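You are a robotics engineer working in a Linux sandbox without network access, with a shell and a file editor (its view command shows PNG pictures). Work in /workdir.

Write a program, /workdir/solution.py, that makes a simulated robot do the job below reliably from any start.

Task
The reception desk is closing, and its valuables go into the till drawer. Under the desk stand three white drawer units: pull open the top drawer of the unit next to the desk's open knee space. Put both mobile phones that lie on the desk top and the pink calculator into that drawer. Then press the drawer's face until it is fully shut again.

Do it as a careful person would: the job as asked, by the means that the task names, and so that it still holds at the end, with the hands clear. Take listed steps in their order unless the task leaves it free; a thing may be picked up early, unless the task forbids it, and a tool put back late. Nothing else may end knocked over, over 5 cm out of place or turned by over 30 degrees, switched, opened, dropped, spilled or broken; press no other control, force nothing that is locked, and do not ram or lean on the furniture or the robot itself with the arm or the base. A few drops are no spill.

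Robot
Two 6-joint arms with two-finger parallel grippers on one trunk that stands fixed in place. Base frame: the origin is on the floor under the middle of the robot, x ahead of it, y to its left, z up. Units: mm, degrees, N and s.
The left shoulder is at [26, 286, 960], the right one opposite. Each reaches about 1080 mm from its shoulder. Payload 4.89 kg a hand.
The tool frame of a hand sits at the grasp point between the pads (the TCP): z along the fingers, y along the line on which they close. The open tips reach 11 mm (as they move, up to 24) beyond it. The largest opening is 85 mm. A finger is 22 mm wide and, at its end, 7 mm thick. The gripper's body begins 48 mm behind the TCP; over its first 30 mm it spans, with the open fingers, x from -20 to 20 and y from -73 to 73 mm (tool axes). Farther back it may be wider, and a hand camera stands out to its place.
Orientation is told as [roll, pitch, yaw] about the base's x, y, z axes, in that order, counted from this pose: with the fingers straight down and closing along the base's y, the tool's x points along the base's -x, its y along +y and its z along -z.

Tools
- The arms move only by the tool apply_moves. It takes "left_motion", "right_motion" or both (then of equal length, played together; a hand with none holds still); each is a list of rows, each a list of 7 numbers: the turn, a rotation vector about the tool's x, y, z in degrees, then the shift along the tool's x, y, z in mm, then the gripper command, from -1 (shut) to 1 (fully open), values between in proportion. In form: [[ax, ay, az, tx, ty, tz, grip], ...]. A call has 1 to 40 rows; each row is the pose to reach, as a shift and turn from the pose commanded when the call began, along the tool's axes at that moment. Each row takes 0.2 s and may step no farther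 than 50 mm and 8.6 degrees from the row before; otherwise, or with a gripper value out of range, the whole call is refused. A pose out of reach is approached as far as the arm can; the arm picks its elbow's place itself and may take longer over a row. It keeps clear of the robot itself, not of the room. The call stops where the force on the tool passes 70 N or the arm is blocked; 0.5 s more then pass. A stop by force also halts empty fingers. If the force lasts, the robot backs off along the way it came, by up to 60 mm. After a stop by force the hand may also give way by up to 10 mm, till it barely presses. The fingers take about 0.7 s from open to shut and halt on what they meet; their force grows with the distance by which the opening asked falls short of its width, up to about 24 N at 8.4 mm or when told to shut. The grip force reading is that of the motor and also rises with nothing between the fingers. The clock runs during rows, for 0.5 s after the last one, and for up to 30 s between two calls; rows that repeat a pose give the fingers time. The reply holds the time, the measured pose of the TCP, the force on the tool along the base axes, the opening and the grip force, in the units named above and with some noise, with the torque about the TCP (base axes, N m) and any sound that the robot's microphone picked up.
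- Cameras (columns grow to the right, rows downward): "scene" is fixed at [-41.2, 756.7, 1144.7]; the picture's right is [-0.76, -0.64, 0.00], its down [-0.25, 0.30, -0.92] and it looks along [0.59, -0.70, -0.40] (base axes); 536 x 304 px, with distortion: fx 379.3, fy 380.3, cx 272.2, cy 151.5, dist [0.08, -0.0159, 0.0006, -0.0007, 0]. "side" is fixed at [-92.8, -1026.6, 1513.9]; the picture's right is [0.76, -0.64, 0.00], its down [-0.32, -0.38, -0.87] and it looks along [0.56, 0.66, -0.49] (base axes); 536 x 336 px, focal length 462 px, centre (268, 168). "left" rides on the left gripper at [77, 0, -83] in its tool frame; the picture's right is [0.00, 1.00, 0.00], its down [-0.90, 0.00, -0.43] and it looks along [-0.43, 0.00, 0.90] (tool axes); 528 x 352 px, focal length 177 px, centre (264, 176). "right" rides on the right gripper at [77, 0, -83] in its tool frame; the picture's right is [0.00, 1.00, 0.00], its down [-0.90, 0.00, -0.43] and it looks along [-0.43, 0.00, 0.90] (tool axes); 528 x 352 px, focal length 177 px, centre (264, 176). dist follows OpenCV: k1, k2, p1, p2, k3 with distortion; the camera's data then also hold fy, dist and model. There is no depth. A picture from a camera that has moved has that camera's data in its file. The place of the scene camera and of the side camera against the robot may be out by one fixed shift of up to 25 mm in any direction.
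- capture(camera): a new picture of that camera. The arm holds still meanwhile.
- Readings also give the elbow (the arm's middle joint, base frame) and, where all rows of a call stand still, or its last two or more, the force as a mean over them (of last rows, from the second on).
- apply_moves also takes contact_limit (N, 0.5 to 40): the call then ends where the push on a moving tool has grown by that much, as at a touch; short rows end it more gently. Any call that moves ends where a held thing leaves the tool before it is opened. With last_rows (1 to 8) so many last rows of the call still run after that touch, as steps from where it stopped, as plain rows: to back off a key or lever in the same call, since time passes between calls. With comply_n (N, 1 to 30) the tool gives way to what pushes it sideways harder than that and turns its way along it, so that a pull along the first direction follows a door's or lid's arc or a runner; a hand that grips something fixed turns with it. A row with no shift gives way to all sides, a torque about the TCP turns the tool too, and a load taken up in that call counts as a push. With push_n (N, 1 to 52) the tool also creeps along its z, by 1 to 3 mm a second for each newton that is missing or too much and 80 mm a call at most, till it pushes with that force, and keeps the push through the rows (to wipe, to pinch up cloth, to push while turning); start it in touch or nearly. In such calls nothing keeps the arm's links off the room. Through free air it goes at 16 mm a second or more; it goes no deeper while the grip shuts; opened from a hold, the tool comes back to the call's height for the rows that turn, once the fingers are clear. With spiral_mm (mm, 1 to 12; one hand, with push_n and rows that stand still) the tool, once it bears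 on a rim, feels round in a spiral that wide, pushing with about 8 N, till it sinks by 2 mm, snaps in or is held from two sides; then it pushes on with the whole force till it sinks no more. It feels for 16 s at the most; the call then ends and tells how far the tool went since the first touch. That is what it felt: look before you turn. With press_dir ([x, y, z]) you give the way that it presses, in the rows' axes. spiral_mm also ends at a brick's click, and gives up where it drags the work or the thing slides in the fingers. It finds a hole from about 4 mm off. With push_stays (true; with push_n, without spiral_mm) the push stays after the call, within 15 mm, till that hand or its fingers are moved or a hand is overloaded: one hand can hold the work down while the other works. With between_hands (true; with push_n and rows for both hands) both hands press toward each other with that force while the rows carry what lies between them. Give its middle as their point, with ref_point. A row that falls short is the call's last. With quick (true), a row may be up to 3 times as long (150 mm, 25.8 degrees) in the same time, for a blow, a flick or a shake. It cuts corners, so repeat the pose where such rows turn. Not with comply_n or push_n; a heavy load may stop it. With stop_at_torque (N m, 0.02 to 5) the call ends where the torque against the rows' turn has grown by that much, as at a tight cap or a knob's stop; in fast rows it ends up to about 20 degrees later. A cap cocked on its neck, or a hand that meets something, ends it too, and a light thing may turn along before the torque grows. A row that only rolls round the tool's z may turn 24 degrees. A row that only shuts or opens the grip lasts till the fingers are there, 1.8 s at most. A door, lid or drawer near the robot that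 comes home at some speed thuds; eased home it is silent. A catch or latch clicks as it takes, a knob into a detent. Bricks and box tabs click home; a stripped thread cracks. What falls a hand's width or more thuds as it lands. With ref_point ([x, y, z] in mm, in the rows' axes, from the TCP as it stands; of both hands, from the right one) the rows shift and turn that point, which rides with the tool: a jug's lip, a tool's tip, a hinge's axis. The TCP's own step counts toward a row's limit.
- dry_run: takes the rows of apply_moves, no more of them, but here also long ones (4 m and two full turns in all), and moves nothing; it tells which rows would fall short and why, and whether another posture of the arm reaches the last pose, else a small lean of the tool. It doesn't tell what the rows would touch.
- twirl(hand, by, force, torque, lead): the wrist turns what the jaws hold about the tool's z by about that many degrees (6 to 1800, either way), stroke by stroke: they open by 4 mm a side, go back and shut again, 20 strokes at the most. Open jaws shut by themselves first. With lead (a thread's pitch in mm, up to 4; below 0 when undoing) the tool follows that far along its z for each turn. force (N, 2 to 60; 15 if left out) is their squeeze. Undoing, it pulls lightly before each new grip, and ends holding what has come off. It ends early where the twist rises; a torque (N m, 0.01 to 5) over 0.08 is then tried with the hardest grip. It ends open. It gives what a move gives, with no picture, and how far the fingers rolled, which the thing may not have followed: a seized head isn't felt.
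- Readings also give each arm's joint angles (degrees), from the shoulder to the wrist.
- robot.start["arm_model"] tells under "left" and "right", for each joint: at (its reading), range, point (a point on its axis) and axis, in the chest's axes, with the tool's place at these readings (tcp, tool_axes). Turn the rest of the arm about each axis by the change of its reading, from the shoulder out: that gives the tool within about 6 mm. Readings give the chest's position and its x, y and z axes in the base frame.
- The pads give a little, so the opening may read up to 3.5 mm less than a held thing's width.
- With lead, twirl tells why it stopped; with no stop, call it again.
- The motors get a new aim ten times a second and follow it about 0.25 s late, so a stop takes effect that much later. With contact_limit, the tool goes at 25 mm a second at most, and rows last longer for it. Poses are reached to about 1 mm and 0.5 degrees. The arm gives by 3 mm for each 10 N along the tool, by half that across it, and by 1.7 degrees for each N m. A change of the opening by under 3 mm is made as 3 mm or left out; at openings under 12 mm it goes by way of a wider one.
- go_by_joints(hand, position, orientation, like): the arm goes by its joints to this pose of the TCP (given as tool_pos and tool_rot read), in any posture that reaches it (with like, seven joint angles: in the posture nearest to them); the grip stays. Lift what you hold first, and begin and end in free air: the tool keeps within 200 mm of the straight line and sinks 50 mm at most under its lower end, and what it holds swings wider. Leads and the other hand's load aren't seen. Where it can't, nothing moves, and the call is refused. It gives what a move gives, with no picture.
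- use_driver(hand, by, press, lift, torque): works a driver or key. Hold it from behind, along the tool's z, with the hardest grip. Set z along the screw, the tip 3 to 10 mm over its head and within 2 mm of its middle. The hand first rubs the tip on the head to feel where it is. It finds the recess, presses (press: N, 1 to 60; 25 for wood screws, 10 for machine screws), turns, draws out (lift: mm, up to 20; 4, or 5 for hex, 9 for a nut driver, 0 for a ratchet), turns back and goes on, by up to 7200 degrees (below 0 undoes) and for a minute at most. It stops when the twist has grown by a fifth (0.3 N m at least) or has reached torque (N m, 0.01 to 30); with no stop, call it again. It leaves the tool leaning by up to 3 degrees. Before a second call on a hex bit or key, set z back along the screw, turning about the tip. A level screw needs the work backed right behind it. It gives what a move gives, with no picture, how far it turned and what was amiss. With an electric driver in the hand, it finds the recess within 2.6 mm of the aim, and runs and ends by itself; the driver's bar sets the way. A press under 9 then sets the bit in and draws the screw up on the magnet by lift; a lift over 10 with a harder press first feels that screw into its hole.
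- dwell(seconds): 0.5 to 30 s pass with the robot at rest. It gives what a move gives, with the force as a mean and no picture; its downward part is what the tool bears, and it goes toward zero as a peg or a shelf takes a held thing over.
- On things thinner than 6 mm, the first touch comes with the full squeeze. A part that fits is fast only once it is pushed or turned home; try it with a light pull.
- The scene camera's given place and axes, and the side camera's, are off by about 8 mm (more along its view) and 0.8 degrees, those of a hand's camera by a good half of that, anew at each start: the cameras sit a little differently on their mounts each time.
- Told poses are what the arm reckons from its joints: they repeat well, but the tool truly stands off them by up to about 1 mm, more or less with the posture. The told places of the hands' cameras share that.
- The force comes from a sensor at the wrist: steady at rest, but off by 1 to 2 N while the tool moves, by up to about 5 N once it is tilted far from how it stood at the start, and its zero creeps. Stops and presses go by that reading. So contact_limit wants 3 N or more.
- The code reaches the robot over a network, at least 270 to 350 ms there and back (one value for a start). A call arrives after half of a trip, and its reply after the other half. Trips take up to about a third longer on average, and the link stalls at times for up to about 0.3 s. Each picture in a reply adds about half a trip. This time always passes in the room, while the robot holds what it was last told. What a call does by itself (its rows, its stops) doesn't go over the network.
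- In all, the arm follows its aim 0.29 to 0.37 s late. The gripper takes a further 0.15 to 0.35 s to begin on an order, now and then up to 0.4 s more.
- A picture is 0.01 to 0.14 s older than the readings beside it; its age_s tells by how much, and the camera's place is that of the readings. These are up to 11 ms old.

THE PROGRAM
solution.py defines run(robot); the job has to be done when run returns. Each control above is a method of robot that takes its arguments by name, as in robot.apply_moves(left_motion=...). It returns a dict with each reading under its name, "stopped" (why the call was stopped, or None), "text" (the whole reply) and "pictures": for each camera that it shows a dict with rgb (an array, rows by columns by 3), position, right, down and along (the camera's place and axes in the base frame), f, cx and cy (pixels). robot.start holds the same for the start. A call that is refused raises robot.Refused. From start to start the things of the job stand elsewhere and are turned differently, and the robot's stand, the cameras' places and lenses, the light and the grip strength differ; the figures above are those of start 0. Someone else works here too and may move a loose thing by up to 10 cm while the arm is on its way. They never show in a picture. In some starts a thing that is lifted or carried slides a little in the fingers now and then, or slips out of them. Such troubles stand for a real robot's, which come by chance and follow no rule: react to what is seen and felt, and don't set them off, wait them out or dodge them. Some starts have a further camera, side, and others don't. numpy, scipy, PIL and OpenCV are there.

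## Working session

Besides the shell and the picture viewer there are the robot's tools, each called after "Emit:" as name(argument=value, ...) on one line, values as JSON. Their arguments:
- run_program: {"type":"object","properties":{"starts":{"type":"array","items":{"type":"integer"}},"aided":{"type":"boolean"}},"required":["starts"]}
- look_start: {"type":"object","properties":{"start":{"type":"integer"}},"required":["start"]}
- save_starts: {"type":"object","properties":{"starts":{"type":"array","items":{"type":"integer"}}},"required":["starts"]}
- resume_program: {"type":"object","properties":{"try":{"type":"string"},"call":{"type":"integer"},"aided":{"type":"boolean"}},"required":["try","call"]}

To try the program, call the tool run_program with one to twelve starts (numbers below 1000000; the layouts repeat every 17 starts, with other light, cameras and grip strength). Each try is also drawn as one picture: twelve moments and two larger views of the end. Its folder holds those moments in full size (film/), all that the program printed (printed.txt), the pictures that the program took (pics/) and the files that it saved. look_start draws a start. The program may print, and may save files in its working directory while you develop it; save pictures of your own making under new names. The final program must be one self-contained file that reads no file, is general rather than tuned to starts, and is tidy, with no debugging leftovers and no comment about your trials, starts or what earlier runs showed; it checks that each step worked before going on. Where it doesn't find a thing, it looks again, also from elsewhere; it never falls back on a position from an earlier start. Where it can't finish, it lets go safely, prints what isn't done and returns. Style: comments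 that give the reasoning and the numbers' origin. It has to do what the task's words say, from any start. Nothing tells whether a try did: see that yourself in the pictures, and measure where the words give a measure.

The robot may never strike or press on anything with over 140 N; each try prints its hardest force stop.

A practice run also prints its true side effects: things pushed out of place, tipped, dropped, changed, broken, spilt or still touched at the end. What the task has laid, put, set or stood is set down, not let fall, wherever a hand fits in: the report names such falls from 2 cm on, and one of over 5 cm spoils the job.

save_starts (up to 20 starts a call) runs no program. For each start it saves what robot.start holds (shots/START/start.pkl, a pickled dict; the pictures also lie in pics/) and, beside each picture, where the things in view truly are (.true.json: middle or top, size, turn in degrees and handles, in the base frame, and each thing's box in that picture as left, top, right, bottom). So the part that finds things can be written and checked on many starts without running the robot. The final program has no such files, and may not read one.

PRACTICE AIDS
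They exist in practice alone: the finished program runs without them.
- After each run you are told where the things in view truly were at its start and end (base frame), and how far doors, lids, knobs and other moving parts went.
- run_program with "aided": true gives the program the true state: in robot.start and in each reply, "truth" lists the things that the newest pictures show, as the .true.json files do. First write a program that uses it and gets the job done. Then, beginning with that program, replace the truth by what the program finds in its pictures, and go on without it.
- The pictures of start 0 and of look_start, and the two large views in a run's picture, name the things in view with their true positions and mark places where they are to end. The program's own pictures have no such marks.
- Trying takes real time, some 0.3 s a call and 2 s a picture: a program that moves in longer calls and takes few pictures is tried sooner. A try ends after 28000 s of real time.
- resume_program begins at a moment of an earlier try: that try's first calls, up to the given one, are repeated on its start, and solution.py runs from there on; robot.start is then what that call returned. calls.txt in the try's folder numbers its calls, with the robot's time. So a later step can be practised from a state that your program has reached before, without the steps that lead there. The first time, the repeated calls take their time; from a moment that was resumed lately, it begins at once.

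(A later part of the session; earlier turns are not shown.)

```bash
cd /workdir; ls; wc -l dev/p*.py; cat dev/build.sh
```

```text
dev
dev_bak_011
pics
runs
shots
solution.py
start0
  139 dev/p1_head.py
  340 dev/p2_see.py
  228 dev/p3_plan.py
  530 dev/p4_job.py
 1237 total
#!/bin/sh
cd /workdir
cat dev/p1_head.py dev/p2_see.py dev/p3_plan.py dev/p4_job.py > solution.py
[ "$1" = dev ] && cat dev/hooks.py >> solution.py
[ -n "$2" ] && cat dev/$2.py >> solution.py
python3 -c "import ast;ast.parse(open('/workdir/solution.py').read())" && wc -l solution.py
```

```bash
cd /workdir; cat dev/p1_head.py dev/p2_see.py
```

```text
"""Lock two phones and the pink calculator away in the top drawer beside the knee space.

The right arm does all the work and sees with its own hand camera; the left arm only makes
room.  Units are mm, degrees and N.  Sizes of the furniture and of the things are fixed and
stand below; where anything is, is measured anew in every run.
"""
from dataclasses import dataclass, replace
from functools import cached_property
from itertools import product

import cv2
import numpy as np
from scipy import ndimage
from scipy.optimize import least_squares
from scipy.spatial.transform import Rotation

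# ---- The furniture, as measured by touch.  Depths count from the desk's front edge inward.
DESK_TOP = 730.0
DESK_THICKNESS = 30.0
DESK_DEPTH = 620.0       # the part of the top that is searched; the arm reaches about 500
BAR_DEPTH = -18.0        # the handle bar of a shut drawer stands out this far
BAR_HEIGHT = 570.0
BAR_LENGTH = 164.0
BAR_POSTS = 128.0        # the distance between the two posts that carry it
FACE_DEPTH = 20.0        # the face of a shut drawer
FACE_TOP = 634.6
FACE_THICKNESS = 18.0
FACE_HALF_WIDTH = 207.0
TRAVEL = 325.0           # from shut to the runners' end stop
DRAWER_FLOOR = 537.0
DRAWER_RIM = 600.0
DRAWER_HALF_WIDTH = 160.0
DRAWER_FRONT, DRAWER_BACK = -275.0, 61.0  # the depths of its inner walls when it is open

X, Y, Z = np.eye(3)
DOWN = np.diag([-1.0, 1.0, -1.0])  # the tool's axes at orientation [0, 0, 0]


@dataclass(frozen=True)
class Kind:
    """A kind of thing to put away."""
    name: str
    length: float
    width: float
    thickness: float  # of the case; the calculator's keys stand 3 mm higher
    rim: float        # how far inside its outline a fingertip may press to slide it


PHONE = Kind("phone", 152.0, 73.0, 9.0, 18.0)
# The calculator's keys begin 9 mm inside its outline, and they are not to be pressed.
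CALCULATOR = Kind("calculator", 116.0, 80.0, 12.6, 5.0)
WANTED = (PHONE, PHONE, CALCULATOR)


class Failure(Exception):
    """A step did not work and cannot be repeated safely."""


def direction(angle):
    """The level unit vector at that angle from the base's x."""
    return np.array([np.cos(np.radians(angle)), np.sin(np.radians(angle)), 0.0])


def wrap(angle, period=360.0):
    return (angle + period / 2) % period - period / 2


@dataclass(frozen=True)
class Item:
    """A thing that lies flat: its middle, the heading of its length, the height under it."""
    kind: Kind
    x: float
    y: float
    yaw: float
    level: float

    @property
    def centre(self):
        return np.array([self.x, self.y, self.level])

    def point(self, along, across, up=0.0):
        """Base coordinates of places given in the thing's own axes."""
        along, across, up = (np.asarray(v, float)[..., None] for v in (along, across, up))
        return (self.centre + along * direction(self.yaw) + across * direction(self.yaw + 90)
                + up * Z)

    def beyond(self, points):
        """How far points lie outside the outline, seen from above; below 0 inside it."""
        offset = points - self.centre
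        return np.maximum(np.abs(offset @ direction(self.yaw)) - self.kind.length / 2,
                          np.abs(offset @ direction(self.yaw + 90)) - self.kind.width / 2)

    def moved(self, shift):
        return replace(self, x=self.x + shift[0], y=self.y + shift[1])

    def distance(self, other):
        return float(np.hypot(self.x - other.x, self.y - other.y))

    def lies_like(self, other, along, across, turn):
        """Whether it is shifted and turned against the other by less than that."""
        offset = self.centre - other.centre
        return (abs(offset @ direction(other.yaw)) < along
                and abs(offset @ direction(other.yaw + 90)) < across
                and abs(wrap(self.yaw - other.yaw, 180.0)) < turn)


@dataclass(frozen=True)
class Desk:
    """A point on the desk's front edge and the heading into the desk."""
    x: float
    y: float
    yaw: float

    def point(self, depth, left, z):
        depth, left, z = (np.asarray(v, float)[..., None] for v in (depth, left, z))
        return (np.array([self.x, self.y, 0.0]) + depth * direction(self.yaw)
                + left * direction(self.yaw + 90) + z * Z)

    def local(self, points):
        """Depth, distance to the left and height of points in the base frame."""
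        axes = np.array([direction(self.yaw), direction(self.yaw + 90), Z])
        return (np.asarray(points) - [self.x, self.y, 0.0]) @ axes.T

    def inside(self, points, level):
        """How far points lie inside the desk's edge or, at the lower level, the drawer's walls."""
        depth, left, _ = np.moveaxis(self.local(points), -1, 0)
        if level == DESK_TOP:
            return depth
        return np.min([depth - DRAWER_FRONT, DRAWER_BACK - depth, DRAWER_HALF_WIDTH - abs(left)], 0)

    def gap(self, points):
        """The distance of points from the desk's top, the unit under it and the open drawer."""
        depth, left, z = np.moveaxis(self.local(points), -1, 0)
        underside = DESK_TOP - DESK_THICKNESS
        corners = ((-depth, np.maximum(z - DESK_TOP, underside - z)),
                   (FACE_DEPTH - depth, np.maximum(z - underside, FACE_TOP - z)),
                   (DRAWER_HALF_WIDTH - abs(left), z - DRAWER_RIM),
                   (depth - DRAWER_FRONT, z - FACE_TOP))
        return np.linalg.norm(np.maximum(corners, 0), axis=1).min(axis=0)


# ======================================================================== seeing

@dataclass(frozen=True)
class Mount:
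    """The hand camera in the tool's frame, and the pixels that the gripper doesn't hide."""
    origin: np.ndarray
    axes: np.ndarray  # rows: the picture's right, its down, the line of view
    free: np.ndarray


class View:
    """A picture of the hand camera together with the pose of the tool that took it."""

    def __init__(self, picture, position, axes, mount):
        self.rgb = np.asarray(picture["rgb"], np.float32)
        self.grey = self.rgb.mean(axis=2)
        self.focal = float(picture["f"])
        # Pixel centres lie at whole numbers here, half a pixel short of the camera's count.
        self.middle = np.array([picture["cx"], picture["cy"]]) - 0.5
        self.tool_position, self.tool_axes, self.mount = position, axes, mount

    @cached_property
    def colour(self):
        """The picture over the colour of its light ground, which is white desk or drawer."""
        pixels, grey = self.rgb[self.mount.free > 0], self.grey[self.mount.free > 0]
        return self.rgb / np.median(pixels[grey >= np.percentile(grey, 55)], axis=0)

    def likeness(self, kind):
        """How much each pixel looks like that kind of thing: 0 or less not, 1 or more fully."""
        red, green, blue = np.moveaxis(self.colour, 2, 0)
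        if kind is PHONE:
            # Its glass has a tenth of the ground's brightness, a shadow a half.  One phone has
            # a violet case, which is all that shows when it lies on its face.
            violet = np.maximum(np.minimum(red - green, blue - red) - 0.02, 0)
            return (0.4 - (red + green + blue) / 3 + 5 * violet) / 0.2
        # Pink has more red than green, and neither as little blue as orange nor as much as
        # violet.  In glaring light a third of its usual 0.3 is all that is left.
        pink = red - green + 2 * np.minimum(0, np.minimum(blue - green, red - blue))
        return pink / np.maximum(red, 0.4) / 0.12

    @property
    def origin(self):
        return self.tool_position + self.tool_axes @ self.mount.origin

    def project(self, points):
        local = (points - self.origin) @ self.tool_axes @ self.mount.axes.T
        return self.middle + self.focal * local[..., :2] / np.maximum(local[..., 2:], 1e-3)

    def sample(self, image, points):
        """The image's values at points in the base frame; NaN where they can't be seen."""
        pixels = self.project(points)
        values = read_pixels(image, pixels)
        values[read_pixels(self.mount.free, pixels) < 0.99] = np.nan
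        return values


def read_pixels(image, pixels):
    """Bilinear values at any array of pixels, 0 outside the image."""
    count = pixels.size // 2
    padded = np.zeros((-(-count // 1024) * 1024, 2), np.float32)  # remap wants a 2-D map
    padded[:count] = np.clip(pixels.reshape(-1, 2), -9, 9999)
    values = cv2.remap(image, padded.reshape(-1, 1024, 2), None, cv2.INTER_LINEAR)
    channels = image.shape[2:]
    return values.reshape((-1,) + channels)[:count].reshape(pixels.shape[:-1] + channels)


def known_mean(values, axis, least=1):
    """The mean of the values that aren't NaN, and NaN where they are fewer than least."""
    count = np.isfinite(values).sum(axis)
    return np.where(count >= least, np.nansum(values, axis) / np.maximum(count, 1), np.nan)


def steepest_fall(profiles, offsets):
    """Where each profile falls most steeply, to a fraction of a sample, and how steeply."""
    fall = np.nan_to_num(-np.gradient(profiles, offsets, axis=1))
    rows = np.arange(len(fall))
    best = fall[:, 1:-1].argmax(axis=1) + 1
    # The fall's centre of mass is steadier than its peak where the picture is grainy.
    near = np.abs(np.arange(len(offsets)) - best[:, None]) <= len(offsets) // 5
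    weight = np.maximum(fall - 0.5 * fall[rows, best, None], 0) * near + 1e-12
    return (weight * offsets).sum(axis=1) / weight.sum(axis=1), fall[rows, best]


def pad_outline(opening):
    """Points on the outline of the two open pads (tool frame) and a point just outside each.

    A pad is 22 mm wide, 7.5 mm thick and 37 mm long, and ends 11 mm beyond the TCP.
    """
    inner, outer = opening / 2, opening / 2 + 7.5
    edges = [((11, inner + 1.5, 11), (11, outer - 1.5, 11), (0, 0, 1), 4),  # the tip, near side
             ((9, inner, 11), (-9, inner, 11), (0, -1, 0), 7),             # the tip, inner side
             ((-11, inner, 8), (-11, inner, -22), (0, -1, 0), 12),         # far side of the pad
             ((11, outer, 9.5), (11, outer, 5), (0, 1, 0), 3)]             # its back
    points = np.vstack([np.linspace(a, b, n) for a, b, _, n in edges])
    along = np.vstack([np.tile(np.subtract(b, a), (n, 1)) for a, b, _, n in edges])
    out = np.vstack([np.tile(o, (n, 1)) for _, _, o, n in edges])
    return [np.vstack([v, v * [1, -1, 1]]) for v in (points, along, out)]


def calibrate_mount(views, opening):
    """Find where the camera truly sits on the hand, from the outline of the open pads.

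    The told place is off by several millimetres, but the calculator leaves only 2.5 mm to
    each finger.  The told axes are kept: their half degree doesn't count near the pads.  In
    the brightest of several pictures, pixel by pixel, the black gripper stands on a light ground.
    """
    told, view = views[0].mount, views[0]
    image = np.max([v.grey for v in views], axis=0)
    image /= np.percentile(image, 75)
    points, along, out = pad_outline(opening)

    def pixels(places, shift):
        local = (places - told.origin) @ told.axes.T - shift
        return view.middle + view.focal * local[..., :2] / local[..., 2:]

    at = pixels(points, 0)
    normal = (pixels(points + 0.01 * along, 0) - at)[:, ::-1] * [1, -1]
    normal *= np.sign(((pixels(points + out, 0) - at) * normal).sum(axis=1))[:, None]
    normal /= np.linalg.norm(normal, axis=1, keepdims=True)

    # First on a grid that spans three times the told error, then edge by edge.
    shifts = np.mgrid[-14:15:1.5, -14:15:1.5, -26:27:2].reshape(3, -1).T
    at = pixels(points, shifts[:, None])
    contrast = read_pixels(image, at + 2.5 * normal) - read_pixels(image, at - 2.5 * normal)
    shift = shifts[contrast.mean(axis=1).argmax()]
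    offsets = np.linspace(-4, 4, 33)
    for _ in range(3):
        at = pixels(points, shift)
        found, _ = steepest_fall(
            -read_pixels(image, at[:, None] + offsets[:, None] * normal[:, None]), offsets)
        edge = at + found[:, None] * normal

        def misses(v):  # in pixels; v[3]: light surroundings bleed into a dark outline all round
            return np.r_[((pixels(points, v[:3]) - edge) * normal).sum(axis=1) - v[3], v[3]]

        fit = least_squares(misses, np.r_[shift, 0.0], loss="soft_l1", f_scale=0.3)
        shift = fit.x[:3]
    if np.median(np.abs(fit.fun)) > 0.6:
        return None
    hidden, _ = ndimage.label(image < 0.4)
    gripper = np.isin(hidden, hidden[-1][hidden[-1] > 0])
    return Mount(told.origin + shift @ told.axes, told.axes,
                 np.float32(~ndimage.binary_dilation(gripper, iterations=3)))


def find_desk_edge(views):
    """The desk's front edge: the long line where the light top ends over the darker floor."""
    depth, left = np.arange(450.0, 850.0, 1.0), np.arange(-500.0, 501.0, 15.0)
    middle = np.mean([v.origin[1] for v in views])
    images = [np.log(v.grey + 10) for v in views]
    best = (0.0, None)
    for yaw in np.arange(-8, 8.1, 0.2):
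        frame = Desk(0.0, middle, yaw)
        rises = []
        for view, image in zip(views, images):
            # Each picture gives only the piece under it, so that its roll doesn't turn the line.
            near = left[np.abs(middle + left - view.origin[1]) < 130]
            grey = view.sample(image, frame.point(depth[None, :], near[:, None], DESK_TOP))
            rises.append(np.clip(grey[:, 6:] - grey[:, :-6], -0.7, 0.7))
        score = ndimage.gaussian_filter1d(np.nan_to_num(known_mean(np.vstack(rises), 0, 30)), 1.5)
        if score.max() > best[0]:
            best = (score.max(), Desk(*frame.point(depth[score.argmax() + 3], 0, 0)[:2], yaw))
    return best[1] if best[0] > 0.15 else None


def find_posts(views, desk):
    """The bottles and cups that stand on the desk, as rows of x, y and top.

    They are found by their green and blue caps, since a clear bottle shows little else: a cap
    is where all lines of sight, three at least, end on such a colour.
    """
    cell = 8.0
    grid = desk.point(*np.mgrid[-60:DESK_DEPTH:cell, -900:900:cell,
                                DESK_TOP + 50:DESK_TOP + 330:cell])
    seen, tinted = np.zeros((2,) + grid.shape[:3], int)
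    for view in views:
        red, green, _ = np.moveaxis(view.colour, 2, 0)
        tint = view.sample((green - red) / np.maximum(green, 0.5), grid)
        seen += np.isfinite(tint)
        tinted += tint > 0.09  # the palest cap has 0.16, white things stay under 0.06
    labels, count = ndimage.label((tinted == seen) & (seen >= 3), np.ones((3, 3, 3)))
    caps = [grid[labels == k] for k in range(1, count + 1)]
    # The smallest cap fills about 60 cells.
    return np.array([[*cap.mean(axis=0)[:2], cap[:, 2].max()]
                     for cap in caps if len(cap) >= 15]).reshape(-1, 3)


def band_kernel(kind, yaw, inner, outer, cell):
    """The cells that lie between two distances from the outline (outside counts positive)."""
    reach = int((np.hypot(kind.length, kind.width) / 2 + outer + 8) / cell)
    grid = np.moveaxis(np.mgrid[-reach:reach + 1, -reach:reach + 1, :1][..., 0], 0, -1) * cell
    beyond = Item(kind, 0.0, 0.0, yaw, 0.0).beyond(grid)
    kernel = np.clip(np.minimum(beyond - inner, outer - beyond) / cell + 0.5, 0, 1)
    return np.float32(kernel / kernel.sum())


def search(views, kind, desk, level, low, high, others=()):
    """Places for a thing with its middle in a box (x, y), as (score, item), the best first.

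    All pictures are laid onto the plane of the thing's top.  A place scores by how much more
    the band inside its outline looks like the thing than the band around it.  For the
    calculator that band is only the rim, which stays pink when its top is burnt out to white.
    """
    cell, margin = 3.0, 110.0  # the margin is half a phone's diagonal and the outer band
    x, y = np.meshgrid(*(np.arange(a - margin, b + margin, cell) for a, b in zip(low, high)),
                       indexing="ij")
    plane = np.dstack([x, y, np.full_like(x, level + kind.thickness)])
    like = known_mean(np.stack([v.sample(np.clip(v.likeness(kind), 0, 1), plane)
                                for v in views]), 0)
    ground = desk.inside(plane, level) > 0  # the floor beside it can be as dark as a phone
    for other in others:
        ground &= other.beyond(plane) > 0
    seen = np.float32(np.isfinite(like) & ground)
    like = np.float32(np.nan_to_num(like)) * seen

    def band_mean(yaw, inner, outer):
        kernel = band_kernel(kind, yaw, inner, outer, cell)
        share = cv2.filter2D(seen, -1, kernel)
        return cv2.filter2D(like, -1, kernel) / np.maximum(share, 0.6)  # unseen isn't liked

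    yaws = np.arange(-90, 90, 5.0)
    rim = 20.0 if kind is PHONE else 8.0
    scores = np.stack([band_mean(yaw, -rim, 0) - band_mean(yaw, 4, 14) for yaw in yaws])
    best = scores.max(axis=0)
    best[~ground | (x < low[0]) | (x > high[0]) | (y < low[1]) | (y > high[1])] = 0
    found = []
    while best.max() > 0.08 and len(found) < 5:
        i = np.unravel_index(best.argmax(), best.shape)
        item = Item(kind, x[i], y[i], yaws[scores[:, i[0], i[1]].argmax()], level)
        found.append((float(best[i]), item))
        best[item.beyond(plane) < kind.width / 2] = 0  # no two things overlap
    return found


def fit_outline(view, item):
    """Fit the thing's rectangle to the edges in one close picture.

    Returns how many of 56 points on the outline agree, and the thing; 0 if it isn't there.
    """
    kind = item.kind
    steps = np.linspace(-1, 1, 14)
    half = np.array([kind.length, kind.width]) / 2
    normal = np.repeat([[0, 1], [0, -1], [1, 0], [-1, 0]], len(steps), axis=0)
    # The round corners take 12 mm from each end of a side.
    place = normal * half + np.tile(steps, 4)[:, None] * np.abs(normal[:, ::-1]) * (half - 12)
    like = view.likeness(kind)
    for reach in (9.0, 6.0, 5.0):
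        offsets = np.linspace(-reach, reach, 41)
        outward = item.point(*normal.T) - item.centre
        # Of a side that faces the camera the foot makes the outline, of the others the top.
        facing = ((view.origin - item.point(*place.T)) * outward).sum(axis=1) > 0
        points = item.point(*place.T, np.where(facing, 1.0, kind.thickness - 1.0))
        profiles = view.sample(like, points[:, None] + offsets[:, None] * outward[:, None])
        if kind is CALCULATOR:
            profiles = np.maximum(profiles, 0)
        found, _ = steepest_fall(profiles, offsets)
        inside = np.where(offsets < found[:, None], profiles, -np.inf).max(axis=1)
        outside = np.where(offsets > found[:, None], profiles, np.inf).min(axis=1)
        usable = (inside > 0.4) & (inside - outside > 0.4) & (outside < 0.6 * inside)
        if usable.sum() < 16:
            return 0, None
        # Unknowns: shift along and across, turn, then growth in length and in width, and taper.
        # Blur makes the outline grow, and the calculator is a wedge, 4 mm higher at one end.
        turn = np.radians(normal[:, 1] * place[:, 0] - normal[:, 0] * place[:, 1])
        effect = np.c_[normal, turn, np.abs(normal), np.abs(normal[:, 1]) * place[:, 0] / half[0]]
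        fit = least_squares(lambda v: np.r_[(effect @ v - found)[usable], 0.3 * v[3:]],
                            np.zeros(6), loss="soft_l1", f_scale=0.3)
        agree = usable & (np.abs(effect @ fit.x - found) < 1.2)
        x, y, _ = item.point(*fit.x[:2])
        item = replace(item, x=x, y=y, yaw=item.yaw + fit.x[2])
    sides = agree.reshape(4, -1).sum(axis=1)
    if min(sides[:2]) < 4 or max(sides[2:]) < 5 or sides.sum() < 22 or np.abs(fit.x[3:]).max() > 4:
        return 0, None
    return sides.sum(), item


def locate(view, item, others, desk, reach):
    """Where a thing lies in this picture, within reach of its old place; None if it isn't there.

    A lamp mirrored in a phone's glass can hide a third of its length.  So each guess is also
    tried shifted lengthwise, and among fits of like quality the one at the old place wins.
    """
    others = [other for other in others if other.kind is item.kind]  # not to be taken for it

    def possible(seen):  # it may overhang the desk's edge, but can't reach through a wall
        ends = desk.inside(seen.point(np.array([-0.43, 0.43]) * seen.kind.length, 0), seen.level)
        return ((ends.max() if seen.level == DESK_TOP else ends.min()) > 0
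                and all(other.beyond(seen.centre) > 0 for other in others))

    found = search([view], item.kind, desk, item.level, item.centre[:2] - reach,
                   item.centre[:2] + reach, others)
    starts = [item] + [guess.moved(along * direction(guess.yaw)) for score, guess in found
                       if score > 0.2 for along in range(-45, 46, 15)]
    fits = [(support - min(seen.distance(item) / 5, 6), seen)
            for support, seen in (fit_outline(view, start) for start in starts)
            if seen and possible(seen)]
    if fits:
        return max(fits, key=lambda fit: fit[0])[1]
    for score, guess in found:
        if score > 0.5 and possible(guess):  # plainly there, but too much of its edge is hidden
            return item if guess.lies_like(item, 50, 6, 5) else guess
    return None


def find_handles(views, desk):
    """The middles of the shut top drawers' handles as (depth, left), from right to left.

    On the level plane of the bars, a handle is a streaky line with plain face beyond both its
    ends and with two posts behind it.  A seam between drawers has neither ends nor posts.
    """
    cell = 2.0
    depth, left = np.meshgrid(np.arange(-70, 50, cell), np.arange(-600, 1400, cell), indexing="ij")
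    plane = desk.point(depth, left, BAR_HEIGHT)
    grey = np.log(np.stack([v.sample(cv2.GaussianBlur(v.grey, (0, 0), 0.8), plane)
                            for v in views]) + 10)
    # The square root keeps the dark gaps between the units from outweighing the pale steel.
    across, along = (known_mean(np.sqrt(np.abs(np.gradient(grey, axis=k))), 0) for k in (1, 2))

    def box(values, ahead, aside, deep, wide):
        means = cv2.blur(np.float32(np.nan_to_num(values)), (int(wide / cell), int(deep / cell)))
        share = cv2.blur(np.float32(np.isfinite(values)), (int(wide / cell), int(deep / cell)))
        return ndimage.shift(np.where(share > 0.9, means, np.nan), (-ahead / cell, -aside / cell),
                             order=0, cval=np.nan)

    ends = [box(across, 0, side * (BAR_LENGTH / 2 + 26), 18, 42) for side in (1, -1)]
    thirds = [box(across, 0, k * BAR_LENGTH / 3, 18, 54) for k in (-1, 0, 1)]
    bar = np.min(thirds, axis=0) - np.maximum(*ends)
    posts = [box(along, 22, side * BAR_POSTS / 2, 22, 18) for side in (1, -1)]
    score = np.nan_to_num(np.minimum(bar, np.minimum(*posts) - box(along, 22, 0, 22, 70)))
    weight = np.nan_to_num(np.mean(thirds, axis=0) - np.mean(ends, axis=0) + np.mean(posts, axis=0))
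    score[np.abs(depth - BAR_DEPTH) > 20] = 0
    found = []
    while score.max() > 0.045:  # handles reach 0.07 to 0.18, other things 0.03
        near = np.abs(left - left.flat[score.argmax()]) < FACE_HALF_WIDTH
        i = np.where(near & (score > 0.5 * score.max()), weight, 0).argmax()
        found.append((depth.flat[i], left.flat[i]))
        score[near] = 0
    return sorted(found, key=lambda place: place[1])
```

```bash
cd /workdir; cat dev/p3_plan.py
```

```text
# ======================================================================== planning
#
# A pose is six numbers: the TCP, the fingers' lean from straight down toward x and y, and the
# spin about the vertical.  The spin isn't wrapped, so a straight line between two poses also
# says which way round the wrist turns.

# The right arm, from robot.start["arm_model"].
SHOULDER = np.array([60.0, -420.0, 960.0])
UPPER_ARM, FOREARM, WRIST_ASIDE, WRIST_AHEAD, HAND = 425.0, 392.0, 134.0, 100.0, 242.0
LONGEST_SPAN = 804.0  # shoulder to wrist with the elbow bent by 20 degrees; straighter, it wavers
WRIST_ROLL = 168.0    # of 175

# The hand as balls in the tool's frame (x, y, z, radius): pads, finger links, the gripper's
# body up to the wrist, and the camera with its bracket.
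HAND_BALLS = np.array([[0, 45, 0, 13], [0, -45, 0, 13], [0, 48, -30, 19], [0, -48, -30, 19],
                       [0, 52, -63, 24], [0, -52, -63, 24], [0, 0, -105, 46], [0, 0, -150, 46],
                       [0, 0, -195, 46], [0, 0, -242, 48], [0, 0, -280, 44],
                       [84, 0, -98, 30], [45, 0, -115, 30], [-55, 0, -112, 28]], float)
SHUT_TIP = 23.9       # shut fingertips reach this far beyond the TCP
POST_RADIUS = 47.0    # of the widest bottle or cup
# Parts of the desk to keep out of, each behind, left of and below a corner (depth, left, z): the
# raised counter with its price list, and the part above the units with the bell and the cash box.
CROWDED = np.array([[400.0, -320.0, np.inf], [60.0, -30.0, 810.0]])
LEAST_ROOM, FAIR_ROOM, AMPLE_ROOM = 5.0, 18.0, 45.0

# Heights of the TCP over the surface that a thing lies on.
GRASP = 16.3   # the tips then end 1 mm above it at a phone's width
CARRY = 50.0   # the load passes 18 mm over the calculator and has not far to fall
CLOSE = 42.0   # the open tips stay 15 mm above the calculator
HOVER = 100.0  # the camera sees all that lies within 10 cm of the aim
SURVEY_HEIGHT = 1120.0  # over the floor: the tips pass 100 mm above the tallest bottle


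def pose(position, lean=(0.0, 0.0), spin=0.0):
    return np.r_[position, lean, spin].astype(float)


def shifted(poses, shift):
    return poses + np.r_[shift, 0.0, 0.0, 0.0]


def at_height(one, z):
    return shifted(one, (z - one[2]) * Z)


def leaning(lean):
    return Rotation.from_rotvec(lean[..., 1:] * X - lean[..., :1] * Y, degrees=True)


def tool_axes(poses):
    flat = poses.reshape(-1, 6)
    turn = leaning(flat[:, 3:5]) * Rotation.from_rotvec(flat[:, 5:] * Z, degrees=True)
    return (turn.as_matrix() @ DOWN).reshape(poses.shape[:-1] + (3, 3))


def pose_of(position, axes, rough_spin):
    """The pose with these tool axes whose spin is the nearest to the rough one."""
    tilt = np.arccos(np.clip(-axes[2, 2], -1, 1))
    lean = np.degrees(axes[:2, 2] / np.sinc(tilt / np.pi))
    level = leaning(lean).inv().as_matrix() @ axes @ DOWN
    spin = np.degrees(np.arctan2(level[1, 0], level[0, 0]))
    return pose(position, lean, rough_spin + wrap(spin - rough_spin))


def touching(place, lean, spin, edge):
    """The pose that brings an edge of the shut fingertips (tool x, y) to a place."""
    start = pose(place, lean, spin)
    return shifted(start, -tool_axes(start) @ [*edge, SHUT_TIP])


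def arm_balls(poses):
    """Balls that cover the hand and the forearm (centres, radii), and which poses it reaches."""
    axes = tool_axes(poses)
    hand = poses[..., None, :3] + np.einsum("...ij,nj->...ni", axes, HAND_BALLS[:, :3])
    wrist = poses[..., :3] - HAND * axes[..., 2]
    x, y, _ = np.moveaxis(wrist - SHOULDER, -1, 0)
    heading = np.arctan2(y, x) - np.arcsin(WRIST_ASIDE / np.maximum(np.hypot(x, y), WRIST_ASIDE))
    aside = np.stack([-np.sin(heading), np.cos(heading), np.zeros_like(x)], axis=-1)
    ahead = np.cross(axes[..., 2], aside)
    ahead /= np.linalg.norm(ahead, axis=-1, keepdims=True)
    knuckle = wrist - WRIST_AHEAD * ahead
    end = knuckle - WRIST_ASIDE * aside  # of the forearm
    span = np.linalg.norm(end - SHOULDER, axis=-1, keepdims=True)
    out = (end - SHOULDER) / span
    along = (span ** 2 + UPPER_ARM ** 2 - FOREARM ** 2) / (2 * span)
    elbow = (SHOULDER + along * out
             + np.sqrt(np.maximum(UPPER_ARM ** 2 - along ** 2, 0)) * np.cross(out, aside))
    links = ([knuckle + k * ahead for k in (-25, 15, 55)] + [end + k * aside for k in (-25, 25, 75)]
             + [end + k * (elbow - end) for k in np.linspace(0.12, 0.84, 7)])
    reached = ((span[..., 0] <= LONGEST_SPAN)
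               & (np.abs(np.degrees(heading) - poses[..., 5]) <= WRIST_ROLL))
    return (np.concatenate([hand, np.stack(links, axis=-2)], axis=-2),
            np.r_[HAND_BALLS[:, 3], np.full(len(links), 46.0)], reached)


def between(waypoints, count):
    """Evenly spaced poses on each leg of paths (..., waypoints, 6)."""
    share = np.linspace(0, 1, count)[:, None]
    legs = waypoints[..., :-1, None, :] * (1 - share) + waypoints[..., 1:, None, :] * share
    return legs.reshape(waypoints.shape[:-2] + (-1, 6))


def crowding(room):
    """The cost, comparable to millimetres of way, of passing things at less than ample room."""
    return 0.3 * np.maximum(AMPLE_ROOM - room, 0) ** 2


class Planner:
    """Chooses grasps, slides and ways that keep the arm off the furniture and what is on it."""

    def __init__(self, desk, posts):
        self.desk, self.posts = desk, posts

    def room(self, poses, held=None):
        """The least gap to anything at each pose; far below 0 where it's out of reach."""
        centres, radii, reached = arm_balls(poses)
        if held:
            along = np.array([-1, 0, 1])[:, None] * (held.length - held.width) / 2
            load = poses[..., None, :3] + along * tool_axes(poses)[..., None, :, 0]
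            centres = np.concatenate([centres, load], axis=-2)
            radii = np.r_[radii, [0.65 * held.width] * 3]  # reaches the round corners
        outside = (CROWDED - self.desk.local(centres)[..., None, :]) * [1, 1, -1]
        gaps = np.linalg.norm(np.maximum(outside, 0), axis=-1).min(axis=-1)
        for x, y, top in self.posts:
            beside = np.hypot(centres[..., 0] - x, centres[..., 1] - y) - POST_RADIUS
            above = centres[..., 2] - top
            gaps = np.minimum(gaps, np.where(above > 0, np.hypot(np.maximum(beside, 0), above),
                                             beside))
        room = (gaps - radii).min(axis=-1)
        # The furniture's place is known four times as well as a bottle's, and it can't be tipped.
        furniture = 4 * (self.desk.gap(centres) - radii).min(axis=-1)
        room = np.where(poses[..., 2] < DESK_TOP, np.minimum(room, furniture), room)
        return np.where(reached, room, -1000.0)

    def way(self, start, goal, held=None):
        """Waypoints to the goal: straight, or round by a place where the hand may also turn."""
        if min(start[2], goal[2]) < DESK_TOP:
            places, high = product((-160, -130, -100), (-50, 0, 50)), DRAWER_FLOOR + HOVER
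        else:
            # A load stays low and over the desk; an empty hand may also go in front of it.
            depths = (50, 130, 210) if held else (-60, 50, 130, 210)
            places, high = product(depths, range(-750, -149, 75)), SURVEY_HEIGHT
        stages = ((start, start), (start, goal), (goal, goal))
        heights = [(a[2], b[2]) for a, b in stages] + ([] if held else [(high, high)])
        ways = [[start, start, goal, goal]]
        for (depth, left), (z1, z2), (a, b) in product(places, heights, stages):
            ways.append([start, np.r_[self.desk.point(depth, left, z1), a[3:]],
                         np.r_[self.desk.point(depth, left, z2), b[3:]], goal])
        ways = np.array(ways)
        room = self.room(between(ways, 16), held)
        steps = np.diff(ways, axis=1)
        length = np.linalg.norm(steps * [1, 1, 1, 2, 2, 2], axis=-1).sum(axis=1)
        # Both ends are given, so only what is tighter than they are counts against a way.
        ends = min(room[0, 0], room[0, -1], AMPLE_ROOM)
        best = np.argmin(length + crowding(room[:, 1:]).mean(axis=1) * 10
                         + crowding(room.min(axis=1) + AMPLE_ROOM - ends) * 10)
        if room[best].min() < min(ends, LEAST_ROOM) - 4:
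            raise Failure("there is no free way for the arm")
        return list(ways[best, 1:])

    def grasp(self, item, others, spin, least):
        """The best pose to pinch the thing by its long sides from above, or None.

        It is held within 12 mm of its middle, so that its weight hardly twists it in the pads.
        """
        options = list(product((0, -6, 6, -12, 12), item.yaw + 180 * np.arange(-2, 3)))
        poses = np.array([pose(item.point(along, 0, GRASP), spin=s) for along, s in options])
        rises = np.linspace(0, (HOVER if item.level == DESK_TOP else CARRY) - GRASP, 3)
        room = self.room(np.stack([shifted(poses, up * Z) for up in rises])).min(axis=0)
        pads = np.array([[x, y, 0] for x in (-11, 11) for y in (-51, -42, 42, 51)])
        pads = poses[:, None, :3] + np.einsum("...ij,nj->...ni", tool_axes(poses), pads)
        for other in others:
            room[other.beyond(pads).min(axis=1) < 3] = -1000.0
        cost = crowding(room) + [4 * abs(along) + 0.2 * abs(s - spin) for along, s in options]
        return poses[cost.argmin()] if room[cost.argmin()] >= least else None

    def slide(self, item, others):
        """First and last pose for shut fingertips that press on the thing and draw it along.

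        The hand reaches farther when it leans.  It presses at the leading edge, so that the
        thing trails behind without turning.  None if no slide brings it to a roomy grasp.
        """
        toward = np.degrees(np.arctan2(*(item.centre - SHOULDER)[1::-1]))
        options = list(product((10, 16, 22, 28, 34, 40), toward + np.arange(-60, 61, 15)))
        kind, best = item.kind, (np.inf, None)
        inset = np.array([kind.length, kind.width]) / 2 - kind.rim
        for angle in toward + np.arange(0, 360, 15):
            distances = self.slide_distances(item, direction(angle), others)
            if not distances:
                continue
            own = direction(angle - item.yaw)[:2]
            place = item.point(*own / np.abs(own / inset).max(), kind.thickness)
            firsts = np.array([touching(place, tilt * direction(heading)[:2], heading, (11, 0))
                               for tilt, heading in options])
            lasts = shifted(firsts, np.mean(distances) * direction(angle))
            paths = np.stack([shifted(firsts, 60 * Z), firsts, lasts, shifted(lasts, 60 * Z)], 1)
            room = self.room(between(paths, 6)).min(axis=1)
            cost = (distances[0] - 20 * len(distances) + crowding(room)
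                    + [3 * tilt for tilt, _ in options])
            cost[room < LEAST_ROOM] = np.inf
            if cost.min() < best[0]:
                best = (cost.min(), (firsts[cost.argmin()], lasts[cost.argmin()]))
        return best[1]

    def slide_distances(self, item, heading, others):
        """The first five of the shifts that way, 10 mm apart, which allow a roomy grasp."""
        along, across = np.mgrid[-1:1:7j, -1:1:5j].reshape(2, -1)
        body = item.point(along * item.kind.length / 2, across * item.kind.width / 2)

        def gaps(points):
            posts = self.posts if item.level == DESK_TOP else ()
            return np.min([self.desk.inside(points, item.level)]
                          + [other.beyond(points) for other in others]
                          + [np.hypot(*(points[:, :2] - post[:2]).T) - POST_RADIUS
                             for post in posts], axis=1)

        good, at_first = [], gaps(body)
        for distance in range(10, 301, 10):
            # It keeps 8 mm from everything, or gets away from what is nearer than that.
            if (gaps(body + distance * heading) < np.minimum(8, at_first + distance / 8)).any():
                break
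            if self.grasp(item.moved(distance * heading), others, 0.0, FAIR_ROOM) is not None:
                good.append(distance)
            if good and (len(good) == 5 or good[-1] < distance):
                break
        return good
```

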